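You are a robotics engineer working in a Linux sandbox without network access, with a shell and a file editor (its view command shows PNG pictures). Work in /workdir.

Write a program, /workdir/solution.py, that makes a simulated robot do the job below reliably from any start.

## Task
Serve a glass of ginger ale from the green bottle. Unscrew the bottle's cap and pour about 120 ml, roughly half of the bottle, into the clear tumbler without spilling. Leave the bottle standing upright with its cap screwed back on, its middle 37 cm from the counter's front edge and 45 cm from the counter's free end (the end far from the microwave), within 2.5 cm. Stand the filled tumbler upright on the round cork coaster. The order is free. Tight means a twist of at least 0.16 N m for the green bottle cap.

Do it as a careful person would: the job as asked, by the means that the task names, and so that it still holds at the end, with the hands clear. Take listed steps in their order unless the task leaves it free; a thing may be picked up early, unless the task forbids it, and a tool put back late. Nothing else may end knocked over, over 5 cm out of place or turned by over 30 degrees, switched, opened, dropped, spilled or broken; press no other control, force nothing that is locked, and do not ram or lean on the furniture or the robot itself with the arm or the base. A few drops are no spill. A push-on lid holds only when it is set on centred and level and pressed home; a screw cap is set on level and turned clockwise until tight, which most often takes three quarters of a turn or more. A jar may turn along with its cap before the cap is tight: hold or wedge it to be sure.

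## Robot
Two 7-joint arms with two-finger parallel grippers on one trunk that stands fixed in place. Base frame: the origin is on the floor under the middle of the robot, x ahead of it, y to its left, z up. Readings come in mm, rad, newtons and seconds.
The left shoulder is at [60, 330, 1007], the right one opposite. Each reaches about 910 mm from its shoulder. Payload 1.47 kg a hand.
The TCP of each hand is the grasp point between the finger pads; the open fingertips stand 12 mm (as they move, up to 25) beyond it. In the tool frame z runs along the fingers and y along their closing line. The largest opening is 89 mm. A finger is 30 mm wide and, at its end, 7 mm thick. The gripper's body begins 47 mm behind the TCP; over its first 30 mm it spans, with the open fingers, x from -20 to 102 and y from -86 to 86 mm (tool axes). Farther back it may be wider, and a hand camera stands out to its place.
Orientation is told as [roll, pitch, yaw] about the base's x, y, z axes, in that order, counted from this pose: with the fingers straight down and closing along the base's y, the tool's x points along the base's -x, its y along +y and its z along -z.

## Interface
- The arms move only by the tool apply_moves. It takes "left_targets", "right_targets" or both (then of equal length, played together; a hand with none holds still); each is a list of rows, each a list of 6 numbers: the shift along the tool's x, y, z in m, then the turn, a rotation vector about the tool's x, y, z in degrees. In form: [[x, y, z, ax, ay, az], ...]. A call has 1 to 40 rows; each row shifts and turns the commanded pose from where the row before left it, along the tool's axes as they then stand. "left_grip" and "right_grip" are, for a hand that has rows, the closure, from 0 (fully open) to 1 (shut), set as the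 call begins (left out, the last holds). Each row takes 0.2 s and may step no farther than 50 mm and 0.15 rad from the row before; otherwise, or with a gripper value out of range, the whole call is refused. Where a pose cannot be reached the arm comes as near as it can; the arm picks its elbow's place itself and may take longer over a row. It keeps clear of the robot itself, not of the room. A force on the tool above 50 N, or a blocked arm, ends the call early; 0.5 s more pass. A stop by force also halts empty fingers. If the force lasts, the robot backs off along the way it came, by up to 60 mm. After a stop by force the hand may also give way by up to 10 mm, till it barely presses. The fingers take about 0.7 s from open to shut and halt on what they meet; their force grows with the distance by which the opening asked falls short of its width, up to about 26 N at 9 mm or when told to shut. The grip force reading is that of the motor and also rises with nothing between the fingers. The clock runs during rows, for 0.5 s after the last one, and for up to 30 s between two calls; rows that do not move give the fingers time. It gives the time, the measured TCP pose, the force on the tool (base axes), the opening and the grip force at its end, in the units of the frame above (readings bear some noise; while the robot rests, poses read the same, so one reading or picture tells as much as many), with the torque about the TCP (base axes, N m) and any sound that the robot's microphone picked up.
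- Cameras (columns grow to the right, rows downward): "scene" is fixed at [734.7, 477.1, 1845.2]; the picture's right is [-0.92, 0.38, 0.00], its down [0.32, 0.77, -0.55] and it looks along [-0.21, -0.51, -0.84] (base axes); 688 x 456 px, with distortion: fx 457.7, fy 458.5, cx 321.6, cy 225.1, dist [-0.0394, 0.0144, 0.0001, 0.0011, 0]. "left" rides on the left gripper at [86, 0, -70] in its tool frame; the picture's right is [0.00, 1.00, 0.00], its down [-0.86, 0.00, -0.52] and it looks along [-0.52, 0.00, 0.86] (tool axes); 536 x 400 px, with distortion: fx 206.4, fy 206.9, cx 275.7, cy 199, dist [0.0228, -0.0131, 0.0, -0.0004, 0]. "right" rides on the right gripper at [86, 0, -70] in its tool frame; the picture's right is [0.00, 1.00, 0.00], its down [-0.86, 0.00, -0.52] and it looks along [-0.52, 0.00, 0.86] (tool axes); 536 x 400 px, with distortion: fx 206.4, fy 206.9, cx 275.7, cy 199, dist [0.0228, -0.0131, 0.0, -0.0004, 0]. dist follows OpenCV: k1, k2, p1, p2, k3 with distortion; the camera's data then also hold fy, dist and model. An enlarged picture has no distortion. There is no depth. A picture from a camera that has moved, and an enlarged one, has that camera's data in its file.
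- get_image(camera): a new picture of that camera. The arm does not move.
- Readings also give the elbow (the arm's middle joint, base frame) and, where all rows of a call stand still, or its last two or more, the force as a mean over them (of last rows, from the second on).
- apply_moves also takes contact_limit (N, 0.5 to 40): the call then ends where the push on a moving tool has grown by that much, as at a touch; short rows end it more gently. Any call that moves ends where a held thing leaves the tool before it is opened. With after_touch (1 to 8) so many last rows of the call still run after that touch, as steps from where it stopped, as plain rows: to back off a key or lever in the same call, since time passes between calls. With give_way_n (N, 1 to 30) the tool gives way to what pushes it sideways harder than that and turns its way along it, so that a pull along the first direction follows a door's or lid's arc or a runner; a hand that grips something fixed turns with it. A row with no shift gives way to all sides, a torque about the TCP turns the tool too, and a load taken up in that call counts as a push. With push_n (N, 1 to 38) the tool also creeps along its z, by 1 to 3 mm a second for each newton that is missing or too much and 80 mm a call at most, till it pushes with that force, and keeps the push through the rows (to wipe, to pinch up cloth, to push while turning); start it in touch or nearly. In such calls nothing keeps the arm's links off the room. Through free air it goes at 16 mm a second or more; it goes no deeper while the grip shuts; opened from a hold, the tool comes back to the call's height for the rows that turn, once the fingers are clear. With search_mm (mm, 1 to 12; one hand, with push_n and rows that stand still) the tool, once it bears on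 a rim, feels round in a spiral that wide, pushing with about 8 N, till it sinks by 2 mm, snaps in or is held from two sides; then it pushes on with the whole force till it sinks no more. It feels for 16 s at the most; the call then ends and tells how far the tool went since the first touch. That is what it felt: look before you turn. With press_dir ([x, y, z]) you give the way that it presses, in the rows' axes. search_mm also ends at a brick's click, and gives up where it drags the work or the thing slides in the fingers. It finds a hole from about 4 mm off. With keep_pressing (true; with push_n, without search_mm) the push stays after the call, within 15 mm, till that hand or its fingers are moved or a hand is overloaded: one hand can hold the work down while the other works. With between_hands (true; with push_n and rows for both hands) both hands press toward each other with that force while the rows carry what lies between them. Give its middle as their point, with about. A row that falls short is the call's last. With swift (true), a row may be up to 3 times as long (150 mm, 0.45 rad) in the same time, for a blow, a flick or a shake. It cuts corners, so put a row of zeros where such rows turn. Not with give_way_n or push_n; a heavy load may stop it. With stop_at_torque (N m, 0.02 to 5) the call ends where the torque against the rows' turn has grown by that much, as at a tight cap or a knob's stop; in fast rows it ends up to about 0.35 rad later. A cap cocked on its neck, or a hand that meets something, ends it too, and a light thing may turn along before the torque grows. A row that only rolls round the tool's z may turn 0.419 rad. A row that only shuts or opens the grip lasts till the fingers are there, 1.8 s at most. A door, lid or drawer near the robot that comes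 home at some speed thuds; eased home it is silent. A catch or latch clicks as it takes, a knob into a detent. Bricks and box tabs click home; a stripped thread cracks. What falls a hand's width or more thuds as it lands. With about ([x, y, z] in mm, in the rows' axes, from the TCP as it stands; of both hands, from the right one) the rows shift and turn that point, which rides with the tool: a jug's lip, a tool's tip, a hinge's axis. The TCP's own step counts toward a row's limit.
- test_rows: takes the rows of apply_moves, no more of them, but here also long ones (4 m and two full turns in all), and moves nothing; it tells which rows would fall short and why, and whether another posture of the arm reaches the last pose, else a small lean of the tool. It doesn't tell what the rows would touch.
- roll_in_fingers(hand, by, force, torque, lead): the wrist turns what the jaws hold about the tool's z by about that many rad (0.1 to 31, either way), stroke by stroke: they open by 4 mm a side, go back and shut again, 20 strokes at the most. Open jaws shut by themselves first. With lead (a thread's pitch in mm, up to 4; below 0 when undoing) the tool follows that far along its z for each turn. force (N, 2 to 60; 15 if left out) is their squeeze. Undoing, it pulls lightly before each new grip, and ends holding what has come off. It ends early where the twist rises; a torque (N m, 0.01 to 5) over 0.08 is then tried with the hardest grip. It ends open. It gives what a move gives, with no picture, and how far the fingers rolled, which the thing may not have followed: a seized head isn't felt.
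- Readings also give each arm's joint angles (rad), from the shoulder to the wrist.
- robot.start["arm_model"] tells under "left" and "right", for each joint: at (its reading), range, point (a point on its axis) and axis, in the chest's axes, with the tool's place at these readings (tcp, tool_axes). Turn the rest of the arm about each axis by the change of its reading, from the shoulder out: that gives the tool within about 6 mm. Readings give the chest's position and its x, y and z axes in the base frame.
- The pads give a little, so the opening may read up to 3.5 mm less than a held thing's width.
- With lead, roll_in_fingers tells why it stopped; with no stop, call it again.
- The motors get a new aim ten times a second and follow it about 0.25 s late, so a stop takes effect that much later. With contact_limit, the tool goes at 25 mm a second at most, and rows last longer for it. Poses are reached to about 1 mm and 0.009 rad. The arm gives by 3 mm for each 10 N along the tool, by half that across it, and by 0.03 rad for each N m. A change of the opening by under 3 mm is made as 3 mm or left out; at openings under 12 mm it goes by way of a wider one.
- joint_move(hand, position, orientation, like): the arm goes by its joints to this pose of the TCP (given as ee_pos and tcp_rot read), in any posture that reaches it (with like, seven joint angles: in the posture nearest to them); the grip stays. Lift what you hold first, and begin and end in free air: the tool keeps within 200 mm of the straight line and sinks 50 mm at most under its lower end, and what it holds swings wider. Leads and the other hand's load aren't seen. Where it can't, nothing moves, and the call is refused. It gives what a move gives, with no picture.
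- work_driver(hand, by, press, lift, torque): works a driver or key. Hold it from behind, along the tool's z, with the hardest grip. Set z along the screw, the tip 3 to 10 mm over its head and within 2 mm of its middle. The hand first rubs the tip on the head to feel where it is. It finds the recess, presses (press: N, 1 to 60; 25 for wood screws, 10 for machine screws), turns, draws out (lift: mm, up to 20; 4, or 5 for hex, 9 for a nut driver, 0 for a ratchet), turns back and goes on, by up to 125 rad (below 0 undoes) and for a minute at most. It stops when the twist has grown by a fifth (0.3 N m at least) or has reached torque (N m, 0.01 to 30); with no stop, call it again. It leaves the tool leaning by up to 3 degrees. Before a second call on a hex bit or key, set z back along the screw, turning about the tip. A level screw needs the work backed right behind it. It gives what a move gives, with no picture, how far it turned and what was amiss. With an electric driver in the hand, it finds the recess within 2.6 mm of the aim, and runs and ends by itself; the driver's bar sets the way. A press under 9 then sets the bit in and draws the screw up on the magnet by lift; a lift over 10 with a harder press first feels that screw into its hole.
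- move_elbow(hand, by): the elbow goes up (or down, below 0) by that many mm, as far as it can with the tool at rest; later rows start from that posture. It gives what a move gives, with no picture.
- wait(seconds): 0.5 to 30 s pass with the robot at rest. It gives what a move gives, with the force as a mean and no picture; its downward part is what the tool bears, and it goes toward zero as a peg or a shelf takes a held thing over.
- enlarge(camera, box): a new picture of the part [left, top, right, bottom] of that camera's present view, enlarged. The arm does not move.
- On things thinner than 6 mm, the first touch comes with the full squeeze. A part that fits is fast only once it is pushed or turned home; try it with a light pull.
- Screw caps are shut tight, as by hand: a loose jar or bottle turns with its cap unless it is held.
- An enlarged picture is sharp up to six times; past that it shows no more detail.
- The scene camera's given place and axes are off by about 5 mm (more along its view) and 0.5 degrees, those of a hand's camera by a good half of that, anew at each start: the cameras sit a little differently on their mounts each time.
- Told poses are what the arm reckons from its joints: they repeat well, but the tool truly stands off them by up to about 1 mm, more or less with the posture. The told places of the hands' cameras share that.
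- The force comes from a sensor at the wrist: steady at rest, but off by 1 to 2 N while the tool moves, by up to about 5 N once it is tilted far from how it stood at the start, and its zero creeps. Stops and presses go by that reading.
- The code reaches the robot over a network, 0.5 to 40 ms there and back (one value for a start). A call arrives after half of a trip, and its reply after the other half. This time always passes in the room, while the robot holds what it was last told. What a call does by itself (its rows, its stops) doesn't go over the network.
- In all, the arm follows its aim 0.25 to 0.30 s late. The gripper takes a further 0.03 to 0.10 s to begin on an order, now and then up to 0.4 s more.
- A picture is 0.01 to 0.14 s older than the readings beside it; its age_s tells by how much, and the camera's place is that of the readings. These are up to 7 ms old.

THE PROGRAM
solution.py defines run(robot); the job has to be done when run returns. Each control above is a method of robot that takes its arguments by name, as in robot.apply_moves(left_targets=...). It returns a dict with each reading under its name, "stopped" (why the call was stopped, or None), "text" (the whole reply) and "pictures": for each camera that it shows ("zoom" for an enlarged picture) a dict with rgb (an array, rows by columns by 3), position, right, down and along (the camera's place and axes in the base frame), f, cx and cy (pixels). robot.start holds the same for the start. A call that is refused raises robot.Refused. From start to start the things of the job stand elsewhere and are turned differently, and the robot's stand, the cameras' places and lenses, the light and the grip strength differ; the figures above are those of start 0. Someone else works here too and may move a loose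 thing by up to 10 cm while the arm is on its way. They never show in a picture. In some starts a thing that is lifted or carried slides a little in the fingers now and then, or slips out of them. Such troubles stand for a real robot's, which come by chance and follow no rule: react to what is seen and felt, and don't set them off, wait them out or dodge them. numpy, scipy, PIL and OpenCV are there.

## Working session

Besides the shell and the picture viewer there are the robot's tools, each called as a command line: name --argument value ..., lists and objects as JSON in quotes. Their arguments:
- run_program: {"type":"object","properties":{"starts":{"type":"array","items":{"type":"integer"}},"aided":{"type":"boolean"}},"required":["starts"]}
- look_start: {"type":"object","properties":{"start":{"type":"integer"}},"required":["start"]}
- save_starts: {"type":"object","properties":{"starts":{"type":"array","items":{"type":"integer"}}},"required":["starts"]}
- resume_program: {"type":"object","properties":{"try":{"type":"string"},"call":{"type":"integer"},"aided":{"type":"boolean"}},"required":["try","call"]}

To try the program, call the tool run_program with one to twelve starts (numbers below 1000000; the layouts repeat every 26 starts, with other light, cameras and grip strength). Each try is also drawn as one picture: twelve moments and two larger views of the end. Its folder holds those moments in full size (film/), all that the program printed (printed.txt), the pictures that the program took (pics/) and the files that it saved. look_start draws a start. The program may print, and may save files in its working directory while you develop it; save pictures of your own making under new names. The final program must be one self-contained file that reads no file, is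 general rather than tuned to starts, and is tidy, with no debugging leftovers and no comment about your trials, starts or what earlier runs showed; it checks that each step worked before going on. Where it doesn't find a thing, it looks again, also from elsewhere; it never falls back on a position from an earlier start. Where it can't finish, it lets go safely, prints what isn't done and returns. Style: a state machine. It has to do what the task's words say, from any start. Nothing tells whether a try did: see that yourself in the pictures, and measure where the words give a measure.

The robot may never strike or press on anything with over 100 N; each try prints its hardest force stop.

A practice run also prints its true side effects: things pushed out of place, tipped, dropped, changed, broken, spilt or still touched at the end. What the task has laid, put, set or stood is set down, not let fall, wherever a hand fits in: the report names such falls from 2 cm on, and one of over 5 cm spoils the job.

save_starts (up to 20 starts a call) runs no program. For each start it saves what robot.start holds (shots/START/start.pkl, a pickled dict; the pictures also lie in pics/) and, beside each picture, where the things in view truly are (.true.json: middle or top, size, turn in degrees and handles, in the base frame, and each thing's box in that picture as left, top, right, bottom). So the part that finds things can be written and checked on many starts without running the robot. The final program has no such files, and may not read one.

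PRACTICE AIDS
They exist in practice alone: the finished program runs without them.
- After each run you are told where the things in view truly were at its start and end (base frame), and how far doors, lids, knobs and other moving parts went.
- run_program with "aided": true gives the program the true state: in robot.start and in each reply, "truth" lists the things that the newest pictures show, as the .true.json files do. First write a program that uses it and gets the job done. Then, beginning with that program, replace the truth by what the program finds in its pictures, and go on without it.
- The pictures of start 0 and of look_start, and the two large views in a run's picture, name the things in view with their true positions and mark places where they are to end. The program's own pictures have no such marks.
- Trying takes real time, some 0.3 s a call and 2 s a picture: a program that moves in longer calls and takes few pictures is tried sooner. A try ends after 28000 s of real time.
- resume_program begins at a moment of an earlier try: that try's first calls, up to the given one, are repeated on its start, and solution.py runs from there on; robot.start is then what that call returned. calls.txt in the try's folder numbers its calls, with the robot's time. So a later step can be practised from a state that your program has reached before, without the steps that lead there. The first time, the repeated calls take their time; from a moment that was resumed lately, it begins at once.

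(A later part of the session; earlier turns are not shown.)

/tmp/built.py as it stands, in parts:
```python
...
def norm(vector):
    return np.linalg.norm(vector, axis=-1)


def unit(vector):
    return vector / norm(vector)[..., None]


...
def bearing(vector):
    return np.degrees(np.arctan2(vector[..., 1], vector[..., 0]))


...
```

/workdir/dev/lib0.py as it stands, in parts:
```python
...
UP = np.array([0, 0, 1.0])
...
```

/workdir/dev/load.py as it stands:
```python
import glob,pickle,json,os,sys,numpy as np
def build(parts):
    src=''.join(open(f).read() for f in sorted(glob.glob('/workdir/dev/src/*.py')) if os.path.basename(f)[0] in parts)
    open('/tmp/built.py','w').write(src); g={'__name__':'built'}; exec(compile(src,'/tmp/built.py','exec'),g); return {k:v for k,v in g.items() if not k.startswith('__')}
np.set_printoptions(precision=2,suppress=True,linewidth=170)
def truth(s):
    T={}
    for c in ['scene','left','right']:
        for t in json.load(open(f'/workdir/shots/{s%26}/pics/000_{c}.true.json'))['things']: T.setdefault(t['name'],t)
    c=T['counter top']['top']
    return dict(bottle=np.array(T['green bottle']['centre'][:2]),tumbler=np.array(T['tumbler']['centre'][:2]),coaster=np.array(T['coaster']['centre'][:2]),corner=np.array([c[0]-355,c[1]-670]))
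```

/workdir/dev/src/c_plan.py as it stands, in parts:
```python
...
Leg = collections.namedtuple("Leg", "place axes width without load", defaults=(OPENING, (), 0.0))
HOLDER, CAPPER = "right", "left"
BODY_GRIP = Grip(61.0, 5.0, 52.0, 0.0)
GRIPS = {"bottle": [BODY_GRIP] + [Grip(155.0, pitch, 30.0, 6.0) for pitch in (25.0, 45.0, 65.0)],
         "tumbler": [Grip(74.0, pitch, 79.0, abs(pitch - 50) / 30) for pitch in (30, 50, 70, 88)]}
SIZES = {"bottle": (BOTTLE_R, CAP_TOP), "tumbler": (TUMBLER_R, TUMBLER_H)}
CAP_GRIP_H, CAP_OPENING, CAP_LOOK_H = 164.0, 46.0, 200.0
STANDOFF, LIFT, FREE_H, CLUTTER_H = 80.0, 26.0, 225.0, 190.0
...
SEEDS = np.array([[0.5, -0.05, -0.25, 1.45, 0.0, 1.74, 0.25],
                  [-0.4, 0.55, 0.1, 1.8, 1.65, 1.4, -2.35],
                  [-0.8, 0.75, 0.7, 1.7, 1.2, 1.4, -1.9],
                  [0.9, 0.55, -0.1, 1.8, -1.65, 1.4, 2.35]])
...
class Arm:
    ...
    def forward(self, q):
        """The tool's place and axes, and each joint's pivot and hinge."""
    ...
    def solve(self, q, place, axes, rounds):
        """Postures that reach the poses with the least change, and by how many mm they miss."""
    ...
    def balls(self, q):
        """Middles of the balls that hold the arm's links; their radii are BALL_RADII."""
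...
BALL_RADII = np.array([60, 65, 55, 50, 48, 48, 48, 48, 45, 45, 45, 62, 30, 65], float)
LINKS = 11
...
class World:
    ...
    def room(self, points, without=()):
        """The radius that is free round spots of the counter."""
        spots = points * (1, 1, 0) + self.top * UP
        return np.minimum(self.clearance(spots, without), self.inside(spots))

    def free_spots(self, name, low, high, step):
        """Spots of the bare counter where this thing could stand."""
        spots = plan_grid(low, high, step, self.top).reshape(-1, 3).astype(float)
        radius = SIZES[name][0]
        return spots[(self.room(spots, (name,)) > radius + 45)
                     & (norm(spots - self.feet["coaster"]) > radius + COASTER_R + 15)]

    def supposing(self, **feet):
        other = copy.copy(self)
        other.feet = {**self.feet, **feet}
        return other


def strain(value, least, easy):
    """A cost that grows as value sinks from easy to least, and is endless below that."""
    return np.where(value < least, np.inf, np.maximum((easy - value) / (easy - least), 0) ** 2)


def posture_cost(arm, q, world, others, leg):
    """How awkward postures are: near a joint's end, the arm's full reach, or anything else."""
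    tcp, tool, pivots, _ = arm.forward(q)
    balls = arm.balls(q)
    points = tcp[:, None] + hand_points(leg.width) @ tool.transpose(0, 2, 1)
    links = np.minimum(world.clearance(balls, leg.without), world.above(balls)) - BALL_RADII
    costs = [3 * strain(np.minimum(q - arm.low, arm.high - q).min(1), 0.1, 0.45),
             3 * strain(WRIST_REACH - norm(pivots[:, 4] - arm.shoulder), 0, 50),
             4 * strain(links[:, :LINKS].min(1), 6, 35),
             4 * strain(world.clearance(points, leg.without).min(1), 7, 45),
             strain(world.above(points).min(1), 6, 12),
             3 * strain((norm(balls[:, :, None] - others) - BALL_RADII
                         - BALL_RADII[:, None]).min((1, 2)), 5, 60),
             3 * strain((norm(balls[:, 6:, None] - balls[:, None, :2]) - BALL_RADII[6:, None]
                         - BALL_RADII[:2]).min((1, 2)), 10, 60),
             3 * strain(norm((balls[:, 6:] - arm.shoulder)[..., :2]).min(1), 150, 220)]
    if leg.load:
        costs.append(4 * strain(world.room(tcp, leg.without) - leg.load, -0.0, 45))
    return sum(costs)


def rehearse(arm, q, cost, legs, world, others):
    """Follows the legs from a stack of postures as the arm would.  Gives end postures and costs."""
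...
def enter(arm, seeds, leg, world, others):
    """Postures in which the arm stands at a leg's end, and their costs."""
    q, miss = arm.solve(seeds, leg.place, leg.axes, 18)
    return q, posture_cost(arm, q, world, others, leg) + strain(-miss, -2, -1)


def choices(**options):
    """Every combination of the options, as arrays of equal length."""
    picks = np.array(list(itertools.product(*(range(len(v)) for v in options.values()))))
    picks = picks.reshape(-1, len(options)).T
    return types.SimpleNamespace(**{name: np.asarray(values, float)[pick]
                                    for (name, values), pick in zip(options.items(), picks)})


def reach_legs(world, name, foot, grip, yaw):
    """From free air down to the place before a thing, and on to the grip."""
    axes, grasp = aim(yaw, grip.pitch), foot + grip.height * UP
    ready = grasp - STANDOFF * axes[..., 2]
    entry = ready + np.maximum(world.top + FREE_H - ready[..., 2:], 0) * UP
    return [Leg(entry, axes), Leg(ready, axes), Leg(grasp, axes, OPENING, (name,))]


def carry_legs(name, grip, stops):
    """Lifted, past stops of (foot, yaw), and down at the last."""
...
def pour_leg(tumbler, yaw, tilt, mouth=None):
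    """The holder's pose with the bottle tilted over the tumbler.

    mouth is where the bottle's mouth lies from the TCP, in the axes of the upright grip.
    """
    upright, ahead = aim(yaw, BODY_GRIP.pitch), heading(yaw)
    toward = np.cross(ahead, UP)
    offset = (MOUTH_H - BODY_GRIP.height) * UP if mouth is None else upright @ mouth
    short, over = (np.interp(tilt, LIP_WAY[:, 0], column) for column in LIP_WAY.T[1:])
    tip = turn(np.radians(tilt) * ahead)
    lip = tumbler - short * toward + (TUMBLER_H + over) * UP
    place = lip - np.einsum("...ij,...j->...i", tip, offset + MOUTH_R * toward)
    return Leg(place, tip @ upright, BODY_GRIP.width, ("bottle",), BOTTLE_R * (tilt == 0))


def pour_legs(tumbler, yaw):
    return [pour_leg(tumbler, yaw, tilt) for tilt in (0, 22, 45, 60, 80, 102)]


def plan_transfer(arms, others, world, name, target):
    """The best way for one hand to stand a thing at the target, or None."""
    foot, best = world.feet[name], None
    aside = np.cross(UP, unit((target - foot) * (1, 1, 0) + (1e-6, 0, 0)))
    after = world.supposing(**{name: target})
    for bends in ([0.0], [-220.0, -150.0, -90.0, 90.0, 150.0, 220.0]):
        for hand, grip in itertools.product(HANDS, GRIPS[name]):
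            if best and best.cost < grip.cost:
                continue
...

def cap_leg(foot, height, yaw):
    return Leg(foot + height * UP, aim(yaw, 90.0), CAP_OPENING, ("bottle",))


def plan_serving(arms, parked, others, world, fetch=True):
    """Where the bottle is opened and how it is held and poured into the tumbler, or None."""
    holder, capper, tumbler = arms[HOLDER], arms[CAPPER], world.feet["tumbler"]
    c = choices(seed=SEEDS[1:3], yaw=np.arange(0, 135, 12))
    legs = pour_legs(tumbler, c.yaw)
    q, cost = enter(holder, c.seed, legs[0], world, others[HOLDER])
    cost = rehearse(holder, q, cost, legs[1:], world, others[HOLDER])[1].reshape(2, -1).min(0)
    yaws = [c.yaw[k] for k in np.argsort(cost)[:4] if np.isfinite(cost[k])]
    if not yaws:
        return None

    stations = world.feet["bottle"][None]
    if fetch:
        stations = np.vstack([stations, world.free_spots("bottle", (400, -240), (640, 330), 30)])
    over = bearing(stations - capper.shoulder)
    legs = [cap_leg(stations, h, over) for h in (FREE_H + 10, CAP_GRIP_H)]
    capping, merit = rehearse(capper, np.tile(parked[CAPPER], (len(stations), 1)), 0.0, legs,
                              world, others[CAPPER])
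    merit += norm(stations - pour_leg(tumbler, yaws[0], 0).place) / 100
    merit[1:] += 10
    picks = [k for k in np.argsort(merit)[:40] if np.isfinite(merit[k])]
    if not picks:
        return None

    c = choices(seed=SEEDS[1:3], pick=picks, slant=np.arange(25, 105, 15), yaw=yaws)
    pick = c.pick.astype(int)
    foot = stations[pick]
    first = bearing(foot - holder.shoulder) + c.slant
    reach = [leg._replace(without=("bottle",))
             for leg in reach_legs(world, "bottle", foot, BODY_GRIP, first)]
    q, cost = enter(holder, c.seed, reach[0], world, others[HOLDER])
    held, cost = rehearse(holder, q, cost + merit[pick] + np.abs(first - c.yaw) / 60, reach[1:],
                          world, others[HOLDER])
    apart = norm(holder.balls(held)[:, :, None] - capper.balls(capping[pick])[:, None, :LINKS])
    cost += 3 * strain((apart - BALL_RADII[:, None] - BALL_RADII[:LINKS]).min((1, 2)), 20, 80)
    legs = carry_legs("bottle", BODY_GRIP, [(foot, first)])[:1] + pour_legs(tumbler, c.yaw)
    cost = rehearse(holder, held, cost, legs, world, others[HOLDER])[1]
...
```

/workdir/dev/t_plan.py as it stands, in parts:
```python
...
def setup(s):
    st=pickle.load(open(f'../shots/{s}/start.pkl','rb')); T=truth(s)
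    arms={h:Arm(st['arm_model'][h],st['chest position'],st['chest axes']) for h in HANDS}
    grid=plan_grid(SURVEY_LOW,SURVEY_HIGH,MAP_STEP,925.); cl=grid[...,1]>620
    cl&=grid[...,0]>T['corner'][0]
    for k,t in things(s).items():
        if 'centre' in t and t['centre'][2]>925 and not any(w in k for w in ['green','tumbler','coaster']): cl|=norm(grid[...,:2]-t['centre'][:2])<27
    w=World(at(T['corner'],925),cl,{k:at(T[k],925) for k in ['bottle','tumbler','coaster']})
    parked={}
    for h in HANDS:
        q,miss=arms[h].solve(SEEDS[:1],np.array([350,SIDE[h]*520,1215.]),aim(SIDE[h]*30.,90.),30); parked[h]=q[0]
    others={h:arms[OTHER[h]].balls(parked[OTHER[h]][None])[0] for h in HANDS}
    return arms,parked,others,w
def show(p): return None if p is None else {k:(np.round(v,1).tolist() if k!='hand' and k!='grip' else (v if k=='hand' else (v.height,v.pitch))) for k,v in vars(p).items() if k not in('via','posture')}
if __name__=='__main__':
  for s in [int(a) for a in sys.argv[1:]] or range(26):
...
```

```bash
cd /workdir/dev; python3 - <<'E'
s=open('src/c_plan.py').read()
s=s.replace("CAP_GRIP_H, CAP_OPENING, CAP_LOOK_H = 164.0, 46.0, 200.0","CAP_GRIP_H, CAP_OPENING, CAP_LOOK_H = 164.0, 46.0, 210.0")
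s=s.replace("world.room(tcp, leg.without) - leg.load, -0.0, 45","world.room(tcp, leg.without) - leg.load, 0, 45")
s=s.replace('''    return Leg(place, tip @ upright, BODY_GRIP.width, ("bottle",), BOTTLE_R * (tilt == 0))
''','''    return Leg(place, tip @ upright, BODY_GRIP.width, ("bottle", "tumbler"))
''').replace('''    return [pour_leg(tumbler, yaw, tilt) for tilt in (0, 22, 45, 60, 80, 102)]
''','''    beside = pour_leg(tumbler, yaw, 0)._replace(without=("bottle",), load=BOTTLE_R)
    return [beside] + [pour_leg(tumbler, yaw, tilt) for tilt in (22, 45, 60, 80, 102)]
''')
a=s.index("def plan_transfer")
s=s[:a]+'''def cap_leg(foot, height, yaw):
    return Leg(foot + height * UP, aim(yaw, 90.0), CAP_OPENING, ("bottle",))


class Planner:
    """Plans by rehearsing many ways at once.  The arm that does not work waits, parked."""

    def __init__(self, arms):
        self.arms = arms
        self.parked = {hand: self.posture(hand, (350, 520, 1215), 30, 90) for hand in HANDS}
        self.others = {hand: arms[OTHER[hand]].balls(self.parked[OTHER[hand]][None])[0]
                       for hand in HANDS}

    def posture(self, hand, place, yaw, pitch):
        """A plain posture for a pose given for the left hand, and mirrored for the right."""
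        place = np.multiply(place, (1, SIDE[hand], 1))
        return self.arms[hand].solve(SEEDS[:1], place, aim(SIDE[hand] * yaw, pitch), 40)[0][0]

    def swing_cost(self, world, hand, start, end, others=None):
        """The cost of going from one posture to another by the joints."""
        arm, share = self.arms[hand], np.linspace(0, 1, 25)[1:, None]
        q = start + share * (end - start)
        tcp = arm.forward(np.vstack([start, q]))[0]
        astray = norm(tcp[1:] - tcp[0] - share * (tcp[-1] - tcp[0])).max()
        sinks = min(tcp[0, 2], tcp[-1, 2]) - tcp[:, 2].min()
        cost = posture_cost(arm, q, world, self.others[hand] if others is None else others,
                            Leg(None, None)).max()
        return cost + strain(-astray, -190, -140) + strain(-sinks, -45, -25)

    def pick(self, world, hand, postures, costs):
        """The cheapest way that the arm can swing into from where it is parked."""
        order = np.argsort(costs)[:12]
        totals = [costs[k] + self.swing_cost(world, hand, self.parked[hand], postures[k])
                  if np.isfinite(costs[k]) else np.inf for k in order]
        return order[np.argmin(totals)], min(totals)

    def transfer(self, world, name, target, hands=HANDS, grips=None):
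        """The best way for one hand to stand a thing at the target, or None."""
        foot, best = world.feet[name], None
        aside = np.cross(UP, unit((target - foot) * (1, 1, 0) + (1e-6, 0, 0)))
        after = world.supposing(**{name: target})
        for bends in ([0.0], [-220.0, -150.0, -90.0, 90.0, 150.0, 220.0]):
            for grip, hand in itertools.product(grips or GRIPS[name], hands):
                if best and best.cost < grip.cost + 1:
                    continue
                arm, others = self.arms[hand], self.others[hand]
                slants = -SIDE[hand] * (np.arange(20, 120, 15) if grip is BODY_GRIP
                                        else np.arange(-60, 61, 30))
                c = choices(seed=SEEDS, first=slants, last=slants, bend=bends)
                first = bearing(foot - arm.shoulder) + c.first
                last = bearing(target - arm.shoulder) + c.last
                via = (foot + target) / 2 + c.bend[:, None] * aside
                stops = [(foot, first), (via, (first + last) / 2), (target, last)]
                legs = reach_legs(world, name, foot, grip, first) + carry_legs(name, grip, stops)
                q, cost = enter(arm, c.seed, legs[0], world, others)
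                end, cost = rehearse(arm, q, cost, legs[1:], world, others)
                entry, ready, _ = reach_legs(world, name, target, grip, last)
                _, cost = rehearse(arm, end, cost, [ready._replace(without=(name,)), entry],
                                   after, others)
                cost += grip.cost + np.abs(first - last) / 90 + np.abs(c.bend) / 100
                k, total = self.pick(world, hand, q, cost)
                if total < (best.cost if best else np.inf):
                    best = types.SimpleNamespace(hand=hand, grip=grip, first=first[k], last=last[k],
                                                 via=via[k], posture=q[k], cost=total)
            if best and best.cost < 12:
                break
        return best

    def pourings(self, world, sites):
        """The yaws of the holder, and what pouring so would cost at each site of the tumbler."""
        arm, others, yaws = self.arms[HOLDER], self.others[HOLDER], np.arange(12.0, 135, 12)
        c = choices(seed=SEEDS[1:3], site=sites, yaw=yaws)
        legs = [leg._replace(without=("bottle", "tumbler")) for leg in pour_legs(c.site, c.yaw)]
        q, cost = enter(arm, c.seed, legs[0], world, others)
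        cost = rehearse(arm, q, cost, legs[1:], world, others)[1]
        return yaws, cost.reshape(2, len(sites), len(yaws)).min(0)

    def serving(self, world):
        """Where the bottle is opened and how it is held and poured into the tumbler, or None."""
        holder, capper, others = self.arms[HOLDER], self.arms[CAPPER], self.others[HOLDER]
        tumbler = world.feet["tumbler"]
        yaws, (cost,) = self.pourings(world, [tumbler])
        yaws = [yaws[k] for k in np.argsort(cost)[:4] if np.isfinite(cost[k])]
        if not yaws:
            return None

        stations = np.vstack([world.feet["bottle"],
                              world.free_spots("bottle", (430, -240), (640, 330), 30)])
        legs = [cap_leg(stations, h, bearing(stations - capper.shoulder))
                for h in (FREE_H + 10, CAP_GRIP_H)]
        capping, merit = rehearse(capper, np.tile(self.parked[CAPPER], (len(stations), 1)), 0.0,
                                  legs, world, self.others[CAPPER])
        merit += norm(stations - pour_leg(tumbler, yaws[0], 0).place) / 100
        merit[1:] += 8
        picks = [k for k in np.argsort(merit)[:30] if np.isfinite(merit[k])]
        if not picks:
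            return None

        c = choices(seed=SEEDS[1:3], pick=picks, slant=np.arange(25, 105, 15), yaw=yaws)
        pick = c.pick.astype(int)
        foot = stations[pick]
        first = bearing(foot - holder.shoulder) + c.slant
        legs = [leg._replace(without=("bottle",))
                for leg in reach_legs(world, "bottle", foot, BODY_GRIP, first)]
        q, cost = enter(holder, c.seed, legs[0], world, others)
        held, cost = rehearse(holder, q, cost + merit[pick] + np.abs(first - c.yaw) / 60, legs[1:],
                              world, others)
        apart = norm(holder.balls(held)[:, :, None] - capper.balls(capping[pick])[:, None, :LINKS])
        cost += 3 * strain((apart - BALL_RADII[:, None] - BALL_RADII[:LINKS]).min((1, 2)), 20, 80)
        legs = carry_legs("bottle", BODY_GRIP, [(foot, first)])[:1] + pour_legs(tumbler, c.yaw)
        k, total = self.pick(world, HOLDER, q, rehearse(holder, held, cost, legs, world, others)[1])
        if not np.isfinite(total):
            return None
        return types.SimpleNamespace(hand=HOLDER, grip=BODY_GRIP, station=foot[k], first=first[k],
                                     yaw=c.yaw[k], posture=q[k], cost=total)

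    def sites(self, world):
        """Places to fill the tumbler at, the best first."""
        sites = np.vstack([world.feet["tumbler"], world.feet["coaster"] + COASTER_H * UP,
                           world.free_spots("tumbler", (530, -100), (680, 250), 70)])
        cost = self.pourings(world, sites)[1].min(1)
        cost[2:] += 5 + norm(sites[2:] - sites[0]) / 300
        cost[2:][norm(sites[2:] - world.feet["bottle"]) < 130] = np.inf
        cost[0] += 0.5 * (norm(sites[0] - sites[1]) > 15)
        return [sites[k] for k in np.argsort(cost, kind="stable") if np.isfinite(cost[k])]
'''
open('src/c_plan.py','w').write(s)
s=open('t_plan.py').read()
a=s.index("    parked={}"); b=s.index("def show")
s=s[:a]+"    return Planner(arms),w\n"+s[b:]
s=s[:s.index("if __name__")]+'''def sh(p): return None if p is None else '%s %s yaw %d->%d cost %.1f'%(p.hand,p.grip[:2],p.first,getattr(p,'last',getattr(p,'yaw',0)),p.cost)
if __name__=='__main__':
  for s in [int(a) for a in sys.argv[1:]] or range(26):
    P,w=setup(s); t=time.time()
    on=w.feet['coaster']+COASTER_H*UP
    site=P.sites(w)[0]; print(s,{k:v[:2].tolist() for k,v in w.feet.items()},'site',site)
    if norm(site-w.feet['tumbler'])>1: print('   tumbler',sh(P.transfer(w,'tumbler',site))); w=w.supposing(tumbler=site)
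    sv=P.serving(w)
    if sv is None: print('   !!!! no serving'); continue
    if norm(sv.station-w.feet['bottle'])>5: print('   fetch',sh(P.transfer(w,'bottle',sv.station)))
    w=w.supposing(bottle=sv.station); sv=P.serving(w)
    print('   serve',sh(sv),sv.station,sv.posture,norm(sv.station-w.feet['bottle']))
    if norm(site-on)>1: print('   tumbler',sh(P.transfer(w,'tumbler',on))); w=w.supposing(tumbler=on)
    print('   place',sh(P.transfer(w,'bottle',w.goal)),round(time.time()-t,1))
'''
open('t_plan.py','w').write(s)
E
python3 t_plan.py
```

```text
0 {'bottle': [699.0, -309.0], 'tumbler': [545.0, -47.0], 'coaster': [438.0, 301.0]} site [545. -47. 925.]
   fetch right (61.0, 5.0) yaw 51->74 cost 4.6
   serve right (61.0, 5.0) yaw 79->60 cost 5.0 [430. 180. 925.] [-0.66 -0.68  1.08  2.35  2.2   1.3  -1.9 ] 0.0
   tumbler left (74.0, 50) yaw -97->-64 cost 2.9
   place right (61.0, 5.0) yaw 89->72 cost 0.4 15.7
1 {'bottle': [748.0, -195.0], 'tumbler': [544.0, -180.0], 'coaster': [467.0, 244.0]} site [ 544. -180.  925.]
   fetch right (155.0, 25.0) yaw -18->-15 cost 6.0
   serve right (61.0, 5.0) yaw 69->72 cost 7.1 [460.  60. 925.] [-0.1  -0.56  0.44  2.53  1.98  1.05 -2.02] 0.0
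   tumbler left (74.0, 50) yaw -46->-71 cost 2.6
   place right (61.0, 5.0) yaw 79->68 cost 0.3 13.7
2 {'bottle': [714.0, -432.0], 'tumbler': [730.0, -322.0], 'coaster': [498.0, 3.0]} site [ 730. -322.  925.]
   fetch right (61.0, 5.0) yaw 56->79 cost 4.2
   serve right (61.0, 5.0) yaw 69->60 cost 6.3 [520. 120. 925.] [-0.76 -0.53  1.08  2.29  2.15  1.17 -1.97] 0.0
   tumbler right (74.0, 30) yaw 60->67 cost 0.8
   place right (155.0, 25.0) yaw -15->-11 cost 6.4 15.8
3 {'bottle': [815.0, -49.0], 'tumbler': [698.0, 22.0], 'coaster': [413.0, 54.0]} site [698.  22. 925.]
   fetch right (61.0, 5.0) yaw 55->79 cost 5.4
   serve right (61.0, 5.0) yaw 84->84 cost 3.6 [520. 120. 925.] [-0.8  -0.03  1.14  2.08  1.73  1.16 -2.07] 0.0
   tumbler right (74.0, 50) yaw 58->107 cost 6.2
   place left (155.0, 25.0) yaw -84->-75 cost 6.1 13.5
4 {'bottle': [707.0, -15.0], 'tumbler': [462.0, -91.0], 'coaster': [758.0, 186.0]} site [758. 186. 931.]
   tumbler left (74.0, 50) yaw -46->-41 cost 2.4
   fetch right (61.0, 5.0) yaw 75->69 cost 0.3
   serve right (61.0, 5.0) yaw 74->72 cost 3.8 [520. 210. 925.] [-1.15 -0.08  1.78  2.02  2.04  0.78 -2.15] 0.0
   place right (61.0, 5.0) yaw 84->64 cost 0.4 10.6
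5 {'bottle': [903.0, -285.0], 'tumbler': [601.0, -78.0], 'coaster': [524.0, 177.0]} site [524. 177. 931.]
   tumbler right (74.0, 30) yaw 84->77 cost 0.8
   fetch right (61.0, 5.0) yaw 23->83 cost 1.5
   serve right (61.0, 5.0) yaw 88->96 cost 3.5 [430.  90. 925.] [-0.12 -0.29  0.39  2.34  1.72  1.34 -2.06] 0.0
   place right (61.0, 5.0) yaw 83->72 cost 0.4 9.1
6 {'bottle': [684.0, -417.0], 'tumbler': [538.0, -206.0], 'coaster': [440.0, -31.0]} site [ 538. -206.  925.]
   fetch right (155.0, 25.0) yaw 52->44 cost 7.0
   serve right (61.0, 5.0) yaw 69->72 cost 7.7 [460.  60. 925.] [-0.1  -0.56  0.44  2.53  1.98  1.05 -2.02] 0.0
   tumbler right (74.0, 50) yaw 74->68 cost 2.6
   place right (155.0, 45.0) yaw 44->48 cost 7.8 12.6
7 {'bottle': [671.0, -59.0], 'tumbler': [441.0, -198.0], 'coaster': [453.0, 173.0]} site [453. 173. 931.]
   tumbler right (74.0, 30) yaw 79->81 cost 0.8
   fetch right (61.0, 5.0) yaw 88->94 cost 0.3
   serve right (61.0, 5.0) yaw 129->132 cost 5.6 [430.  30. 925.] [-0.13  0.48  0.35  1.47  1.16  1.95 -1.98] 0.0
   place right (61.0, 5.0) yaw 79->80 cost 0.2 4.0
8 {'bottle': [697.0, -233.0], 'tumbler': [659.0, -7.0], 'coaster': [504.0, -36.0]} site [659.  -7. 925.]
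   fetch right (61.0, 5.0) yaw 43->77 cost 2.4
   serve right (61.0, 5.0) yaw 82->84 cost 3.4 [490.  60. 925.] [-0.15 -0.22  0.35  2.28  1.72  1.27 -2.07] 0.0
   tumbler right (74.0, 50) yaw 58->93 cost 1.5
   place right (155.0, 45.0) yaw 42->44 cost 8.2 14.8
9 {'bottle': [780.0, -115.0], 'tumbler': [468.0, -92.0], 'coaster': [552.0, 142.0]} site [552. 142. 931.]
   tumbler right (74.0, 30) yaw 90->103 cost 0.9
   fetch right (61.0, 5.0) yaw 66->76 cost 0.3
   serve right (61.0, 5.0) yaw 126->120 cost 3.4 [460.  30. 925.] [-0.12  0.54  0.34  1.37  1.16  1.93 -1.94] 0.0
   place right (61.0, 5.0) yaw 76->68 cost 0.3 5.7
10 {'bottle': [629.0, -288.0], 'tumbler': [373.0, -148.0], 'coaster': [559.0, 141.0]} site [559. 141. 931.]
   tumbler right (74.0, 50) yaw 90->73 cost 5.1
   fetch right (61.0, 5.0) yaw 84->83 cost 0.3
   serve right (61.0, 5.0) yaw 88->84 cost 3.4 [430.  90. 925.] [-0.12 -0.29  0.39  2.34  1.72  1.34 -2.06] 0.0
   place right (61.0, 5.0) yaw 83->84 cost 0.4 8.8
11 {'bottle': [845.0, -167.0], 'tumbler': [604.0, 12.0], 'coaster': [648.0, 219.0]} site [648. 219. 931.]
   tumbler right (74.0, 30) yaw 32->43 cost 0.8
   fetch right (61.0, 5.0) yaw 46->67 cost 0.6
   serve right (61.0, 5.0) yaw 72->72 cost 3.3 [520. 180. 925.] [-0.83 -0.31  1.31  2.13  2.11  0.98 -2.06] 0.0
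   place right (61.0, 5.0) yaw 82->66 cost 8.4 8.4
12 {'bottle': [816.0, -112.0], 'tumbler': [570.0, 135.0], 'coaster': [386.0, 220.0]} site [570. 135. 925.]
   fetch right (61.0, 5.0) yaw 51->70 cost 4.2
   serve right (61.0, 5.0) yaw 90->96 cost 3.3 [430. 120. 925.] [-0.09 -0.22  0.43  2.27  1.73  1.29 -2.06] 0.0
   tumbler left (74.0, 50) yaw -80->-78 cost 6.0
   place right (61.0, 5.0) yaw 100->80 cost 0.5 10.8
13 {'bottle': [736.0, -147.0], 'tumbler': [579.0, 65.0], 'coaster': [723.0, 191.0]} site [723. 191. 931.]
   tumbler left (74.0, 50) yaw -27->-41 cost 0.5
   fetch right (61.0, 5.0) yaw 65->67 cost 0.3
   serve right (61.0, 5.0) yaw 87->84 cost 3.3 [550. 210. 925.] [ 0.08  0.27  0.48  1.76  1.64  0.95 -2.03] 0.0
   place right (61.0, 5.0) yaw 82->68 cost 0.4 6.2
14 {'bottle': [729.0, -221.0], 'tumbler': [597.0, -29.0], 'coaster': [524.0, 162.0]} site [524. 162. 931.]
   tumbler right (74.0, 30) yaw 0->-13 cost 0.9
   fetch right (61.0, 5.0) yaw 74->76 cost 0.3
   serve right (61.0, 5.0) yaw 126->132 cost 3.6 [460.  30. 925.] [-0.12  0.54  0.34  1.37  1.16  1.93 -1.94] 0.0
   place right (61.0, 5.0) yaw 76->68 cost 0.3 4.2
15 {'bottle': [756.0, -174.0], 'tumbler': [624.0, -145.0], 'coaster': [476.0, 158.0]} site [476. 158. 931.]
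   tumbler right (74.0, 30) yaw 18->19 cost 0.7
   fetch right (61.0, 5.0) yaw 62->79 cost 0.4
   serve right (61.0, 5.0) yaw 129->132 cost 3.6 [430.  30. 925.] [-0.13  0.48  0.35  1.47  1.16  1.95 -1.98] 0.0
   place right (61.0, 5.0) yaw 79->72 cost 0.3 4.7
16 {'bottle': [897.0, -240.0], 'tumbler': [559.0, -178.0], 'coaster': [801.0, 101.0]} site [801. 101. 931.]
   tumbler left (74.0, 50) yaw -15->-17 cost 0.2
   fetch right (61.0, 5.0) yaw 26->81 cost 1.3
   serve right (61.0, 5.0) yaw 71->72 cost 4.2 [520. 150. 925.] [-0.78 -0.43  1.18  2.21  2.14  1.09 -2.01] 0.0
   place right (61.0, 5.0) yaw 81->68 cost 0.4 5.6
17 {'bottle': [690.0, -135.0], 'tumbler': [604.0, -241.0], 'coaster': [621.0, 38.0]} site [621.  38. 931.]
   tumbler right (74.0, 50) yaw -20->3 cost 4.1
   fetch right (61.0, 5.0) yaw 52->64 cost 5.7
   serve right (61.0, 5.0) yaw 84->84 cost 3.2 [460.  60. 925.] [-0.16 -0.29  0.35  2.34  1.71  1.33 -2.06] 0.0
   place right (61.0, 5.0) yaw 79->68 cost 1.3 6.7
18 {'bottle': [628.0, -244.0], 'tumbler': [645.0, -40.0], 'coaster': [531.0, 310.0]} site [531. 310. 931.]
   tumbler right (74.0, 30) yaw 26->23 cost 0.8
   fetch right (61.0, 5.0) yaw 88->90 cost 0.2
   serve right (61.0, 5.0) yaw 95->96 cost 3.5 [430. 210. 925.] [-0.74  0.07  1.34  2.04  1.68  1.05 -2.08] 0.0
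   place right (61.0, 5.0) yaw 90->80 cost 0.3 6.1
19 {'bottle': [775.0, -333.0], 'tumbler': [588.0, -300.0], 'coaster': [610.0, -159.0]} site [ 610. -159.  931.]
   tumbler right (74.0, 30) yaw 33->47 cost 0.9
   fetch right (61.0, 5.0) yaw 49->74 cost 2.3
   serve right (61.0, 5.0) yaw 79->72 cost 3.9 [460.   0. 925.] [-0.24 -0.41  0.27  2.45  1.68  1.41 -2.04] 0.0
   place right (155.0, 45.0) yaw 9->14 cost 10.7 6.7
20 {'bottle': [709.0, -214.0], 'tumbler': [481.0, 203.0], 'coaster': [585.0, 54.0]} site [585.  54. 931.]
   tumbler right (74.0, 30) yaw 81->96 cost 0.9
   fetch right (61.0, 5.0) yaw 45->81 cost 1.7
   serve right (61.0, 5.0) yaw 86->84 cost 3.2 [430.  60. 925.] [-0.16 -0.36  0.35  2.4   1.71  1.39 -2.05] 0.0
   place right (61.0, 5.0) yaw 81->73 cost 1.4 5.3
21 {'bottle': [651.0, 67.0], 'tumbler': [478.0, -116.0], 'coaster': [594.0, 491.0]} site [ 530. -100.  925.]
   tumbler right (74.0, 30) yaw 87->86 cost 0.7
   fetch left (155.0, 25.0) yaw -83->-84 cost 6.0
   serve right (61.0, 5.0) yaw 75->48 cost 7.0 [460. 150. 925.] [-0.69 -0.67  1.05  2.36  2.19  1.29 -1.9 ] 0.0
   tumbler left (74.0, 70) yaw -42->46 cost 5.6
   place right (61.0, 5.0) yaw 85->68 cost 0.4 4.3
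22 {'bottle': [555.0, -312.0], 'tumbler': [505.0, -199.0], 'coaster': [436.0, 189.0]} site [ 505. -199.  925.]
   !!!! no serving
23 {'bottle': [746.0, -278.0], 'tumbler': [494.0, -226.0], 'coaster': [382.0, 223.0]} site [ 494. -226.  925.]
   !!!! no serving
24 {'bottle': [683.0, -244.0], 'tumbler': [729.0, -44.0], 'coaster': [395.0, 112.0]} site [729. -44. 925.]
   fetch right (61.0, 5.0) yaw 72->77 cost 0.3
   serve right (61.0, 5.0) yaw 97->96 cost 4.1 [490.  60. 925.] [-0.16  0.06  0.32  2.    1.49  1.49 -2.05] 0.0
   tumbler right (74.0, 50) yaw 23->22 cost 6.6
   place right (61.0, 5.0) yaw 122->72 cost 1.3 9.1
25 {'bottle': [785.0, -201.0], 'tumbler': [479.0, -198.0], 'coaster': [523.0, 283.0]} site [523. 283. 931.]
   tumbler right (74.0, 30) yaw 77->82 cost 0.8
   fetch right (61.0, 5.0) yaw 60->89 cost 0.5
   serve right (61.0, 5.0) yaw 109->108 cost 3.5 [430. 180. 925.] [ 0.    0.21  0.47  1.83  1.46  1.38 -2.01] 0.0
   place right (61.0, 5.0) yaw 89->80 cost 0.3 7.5
```

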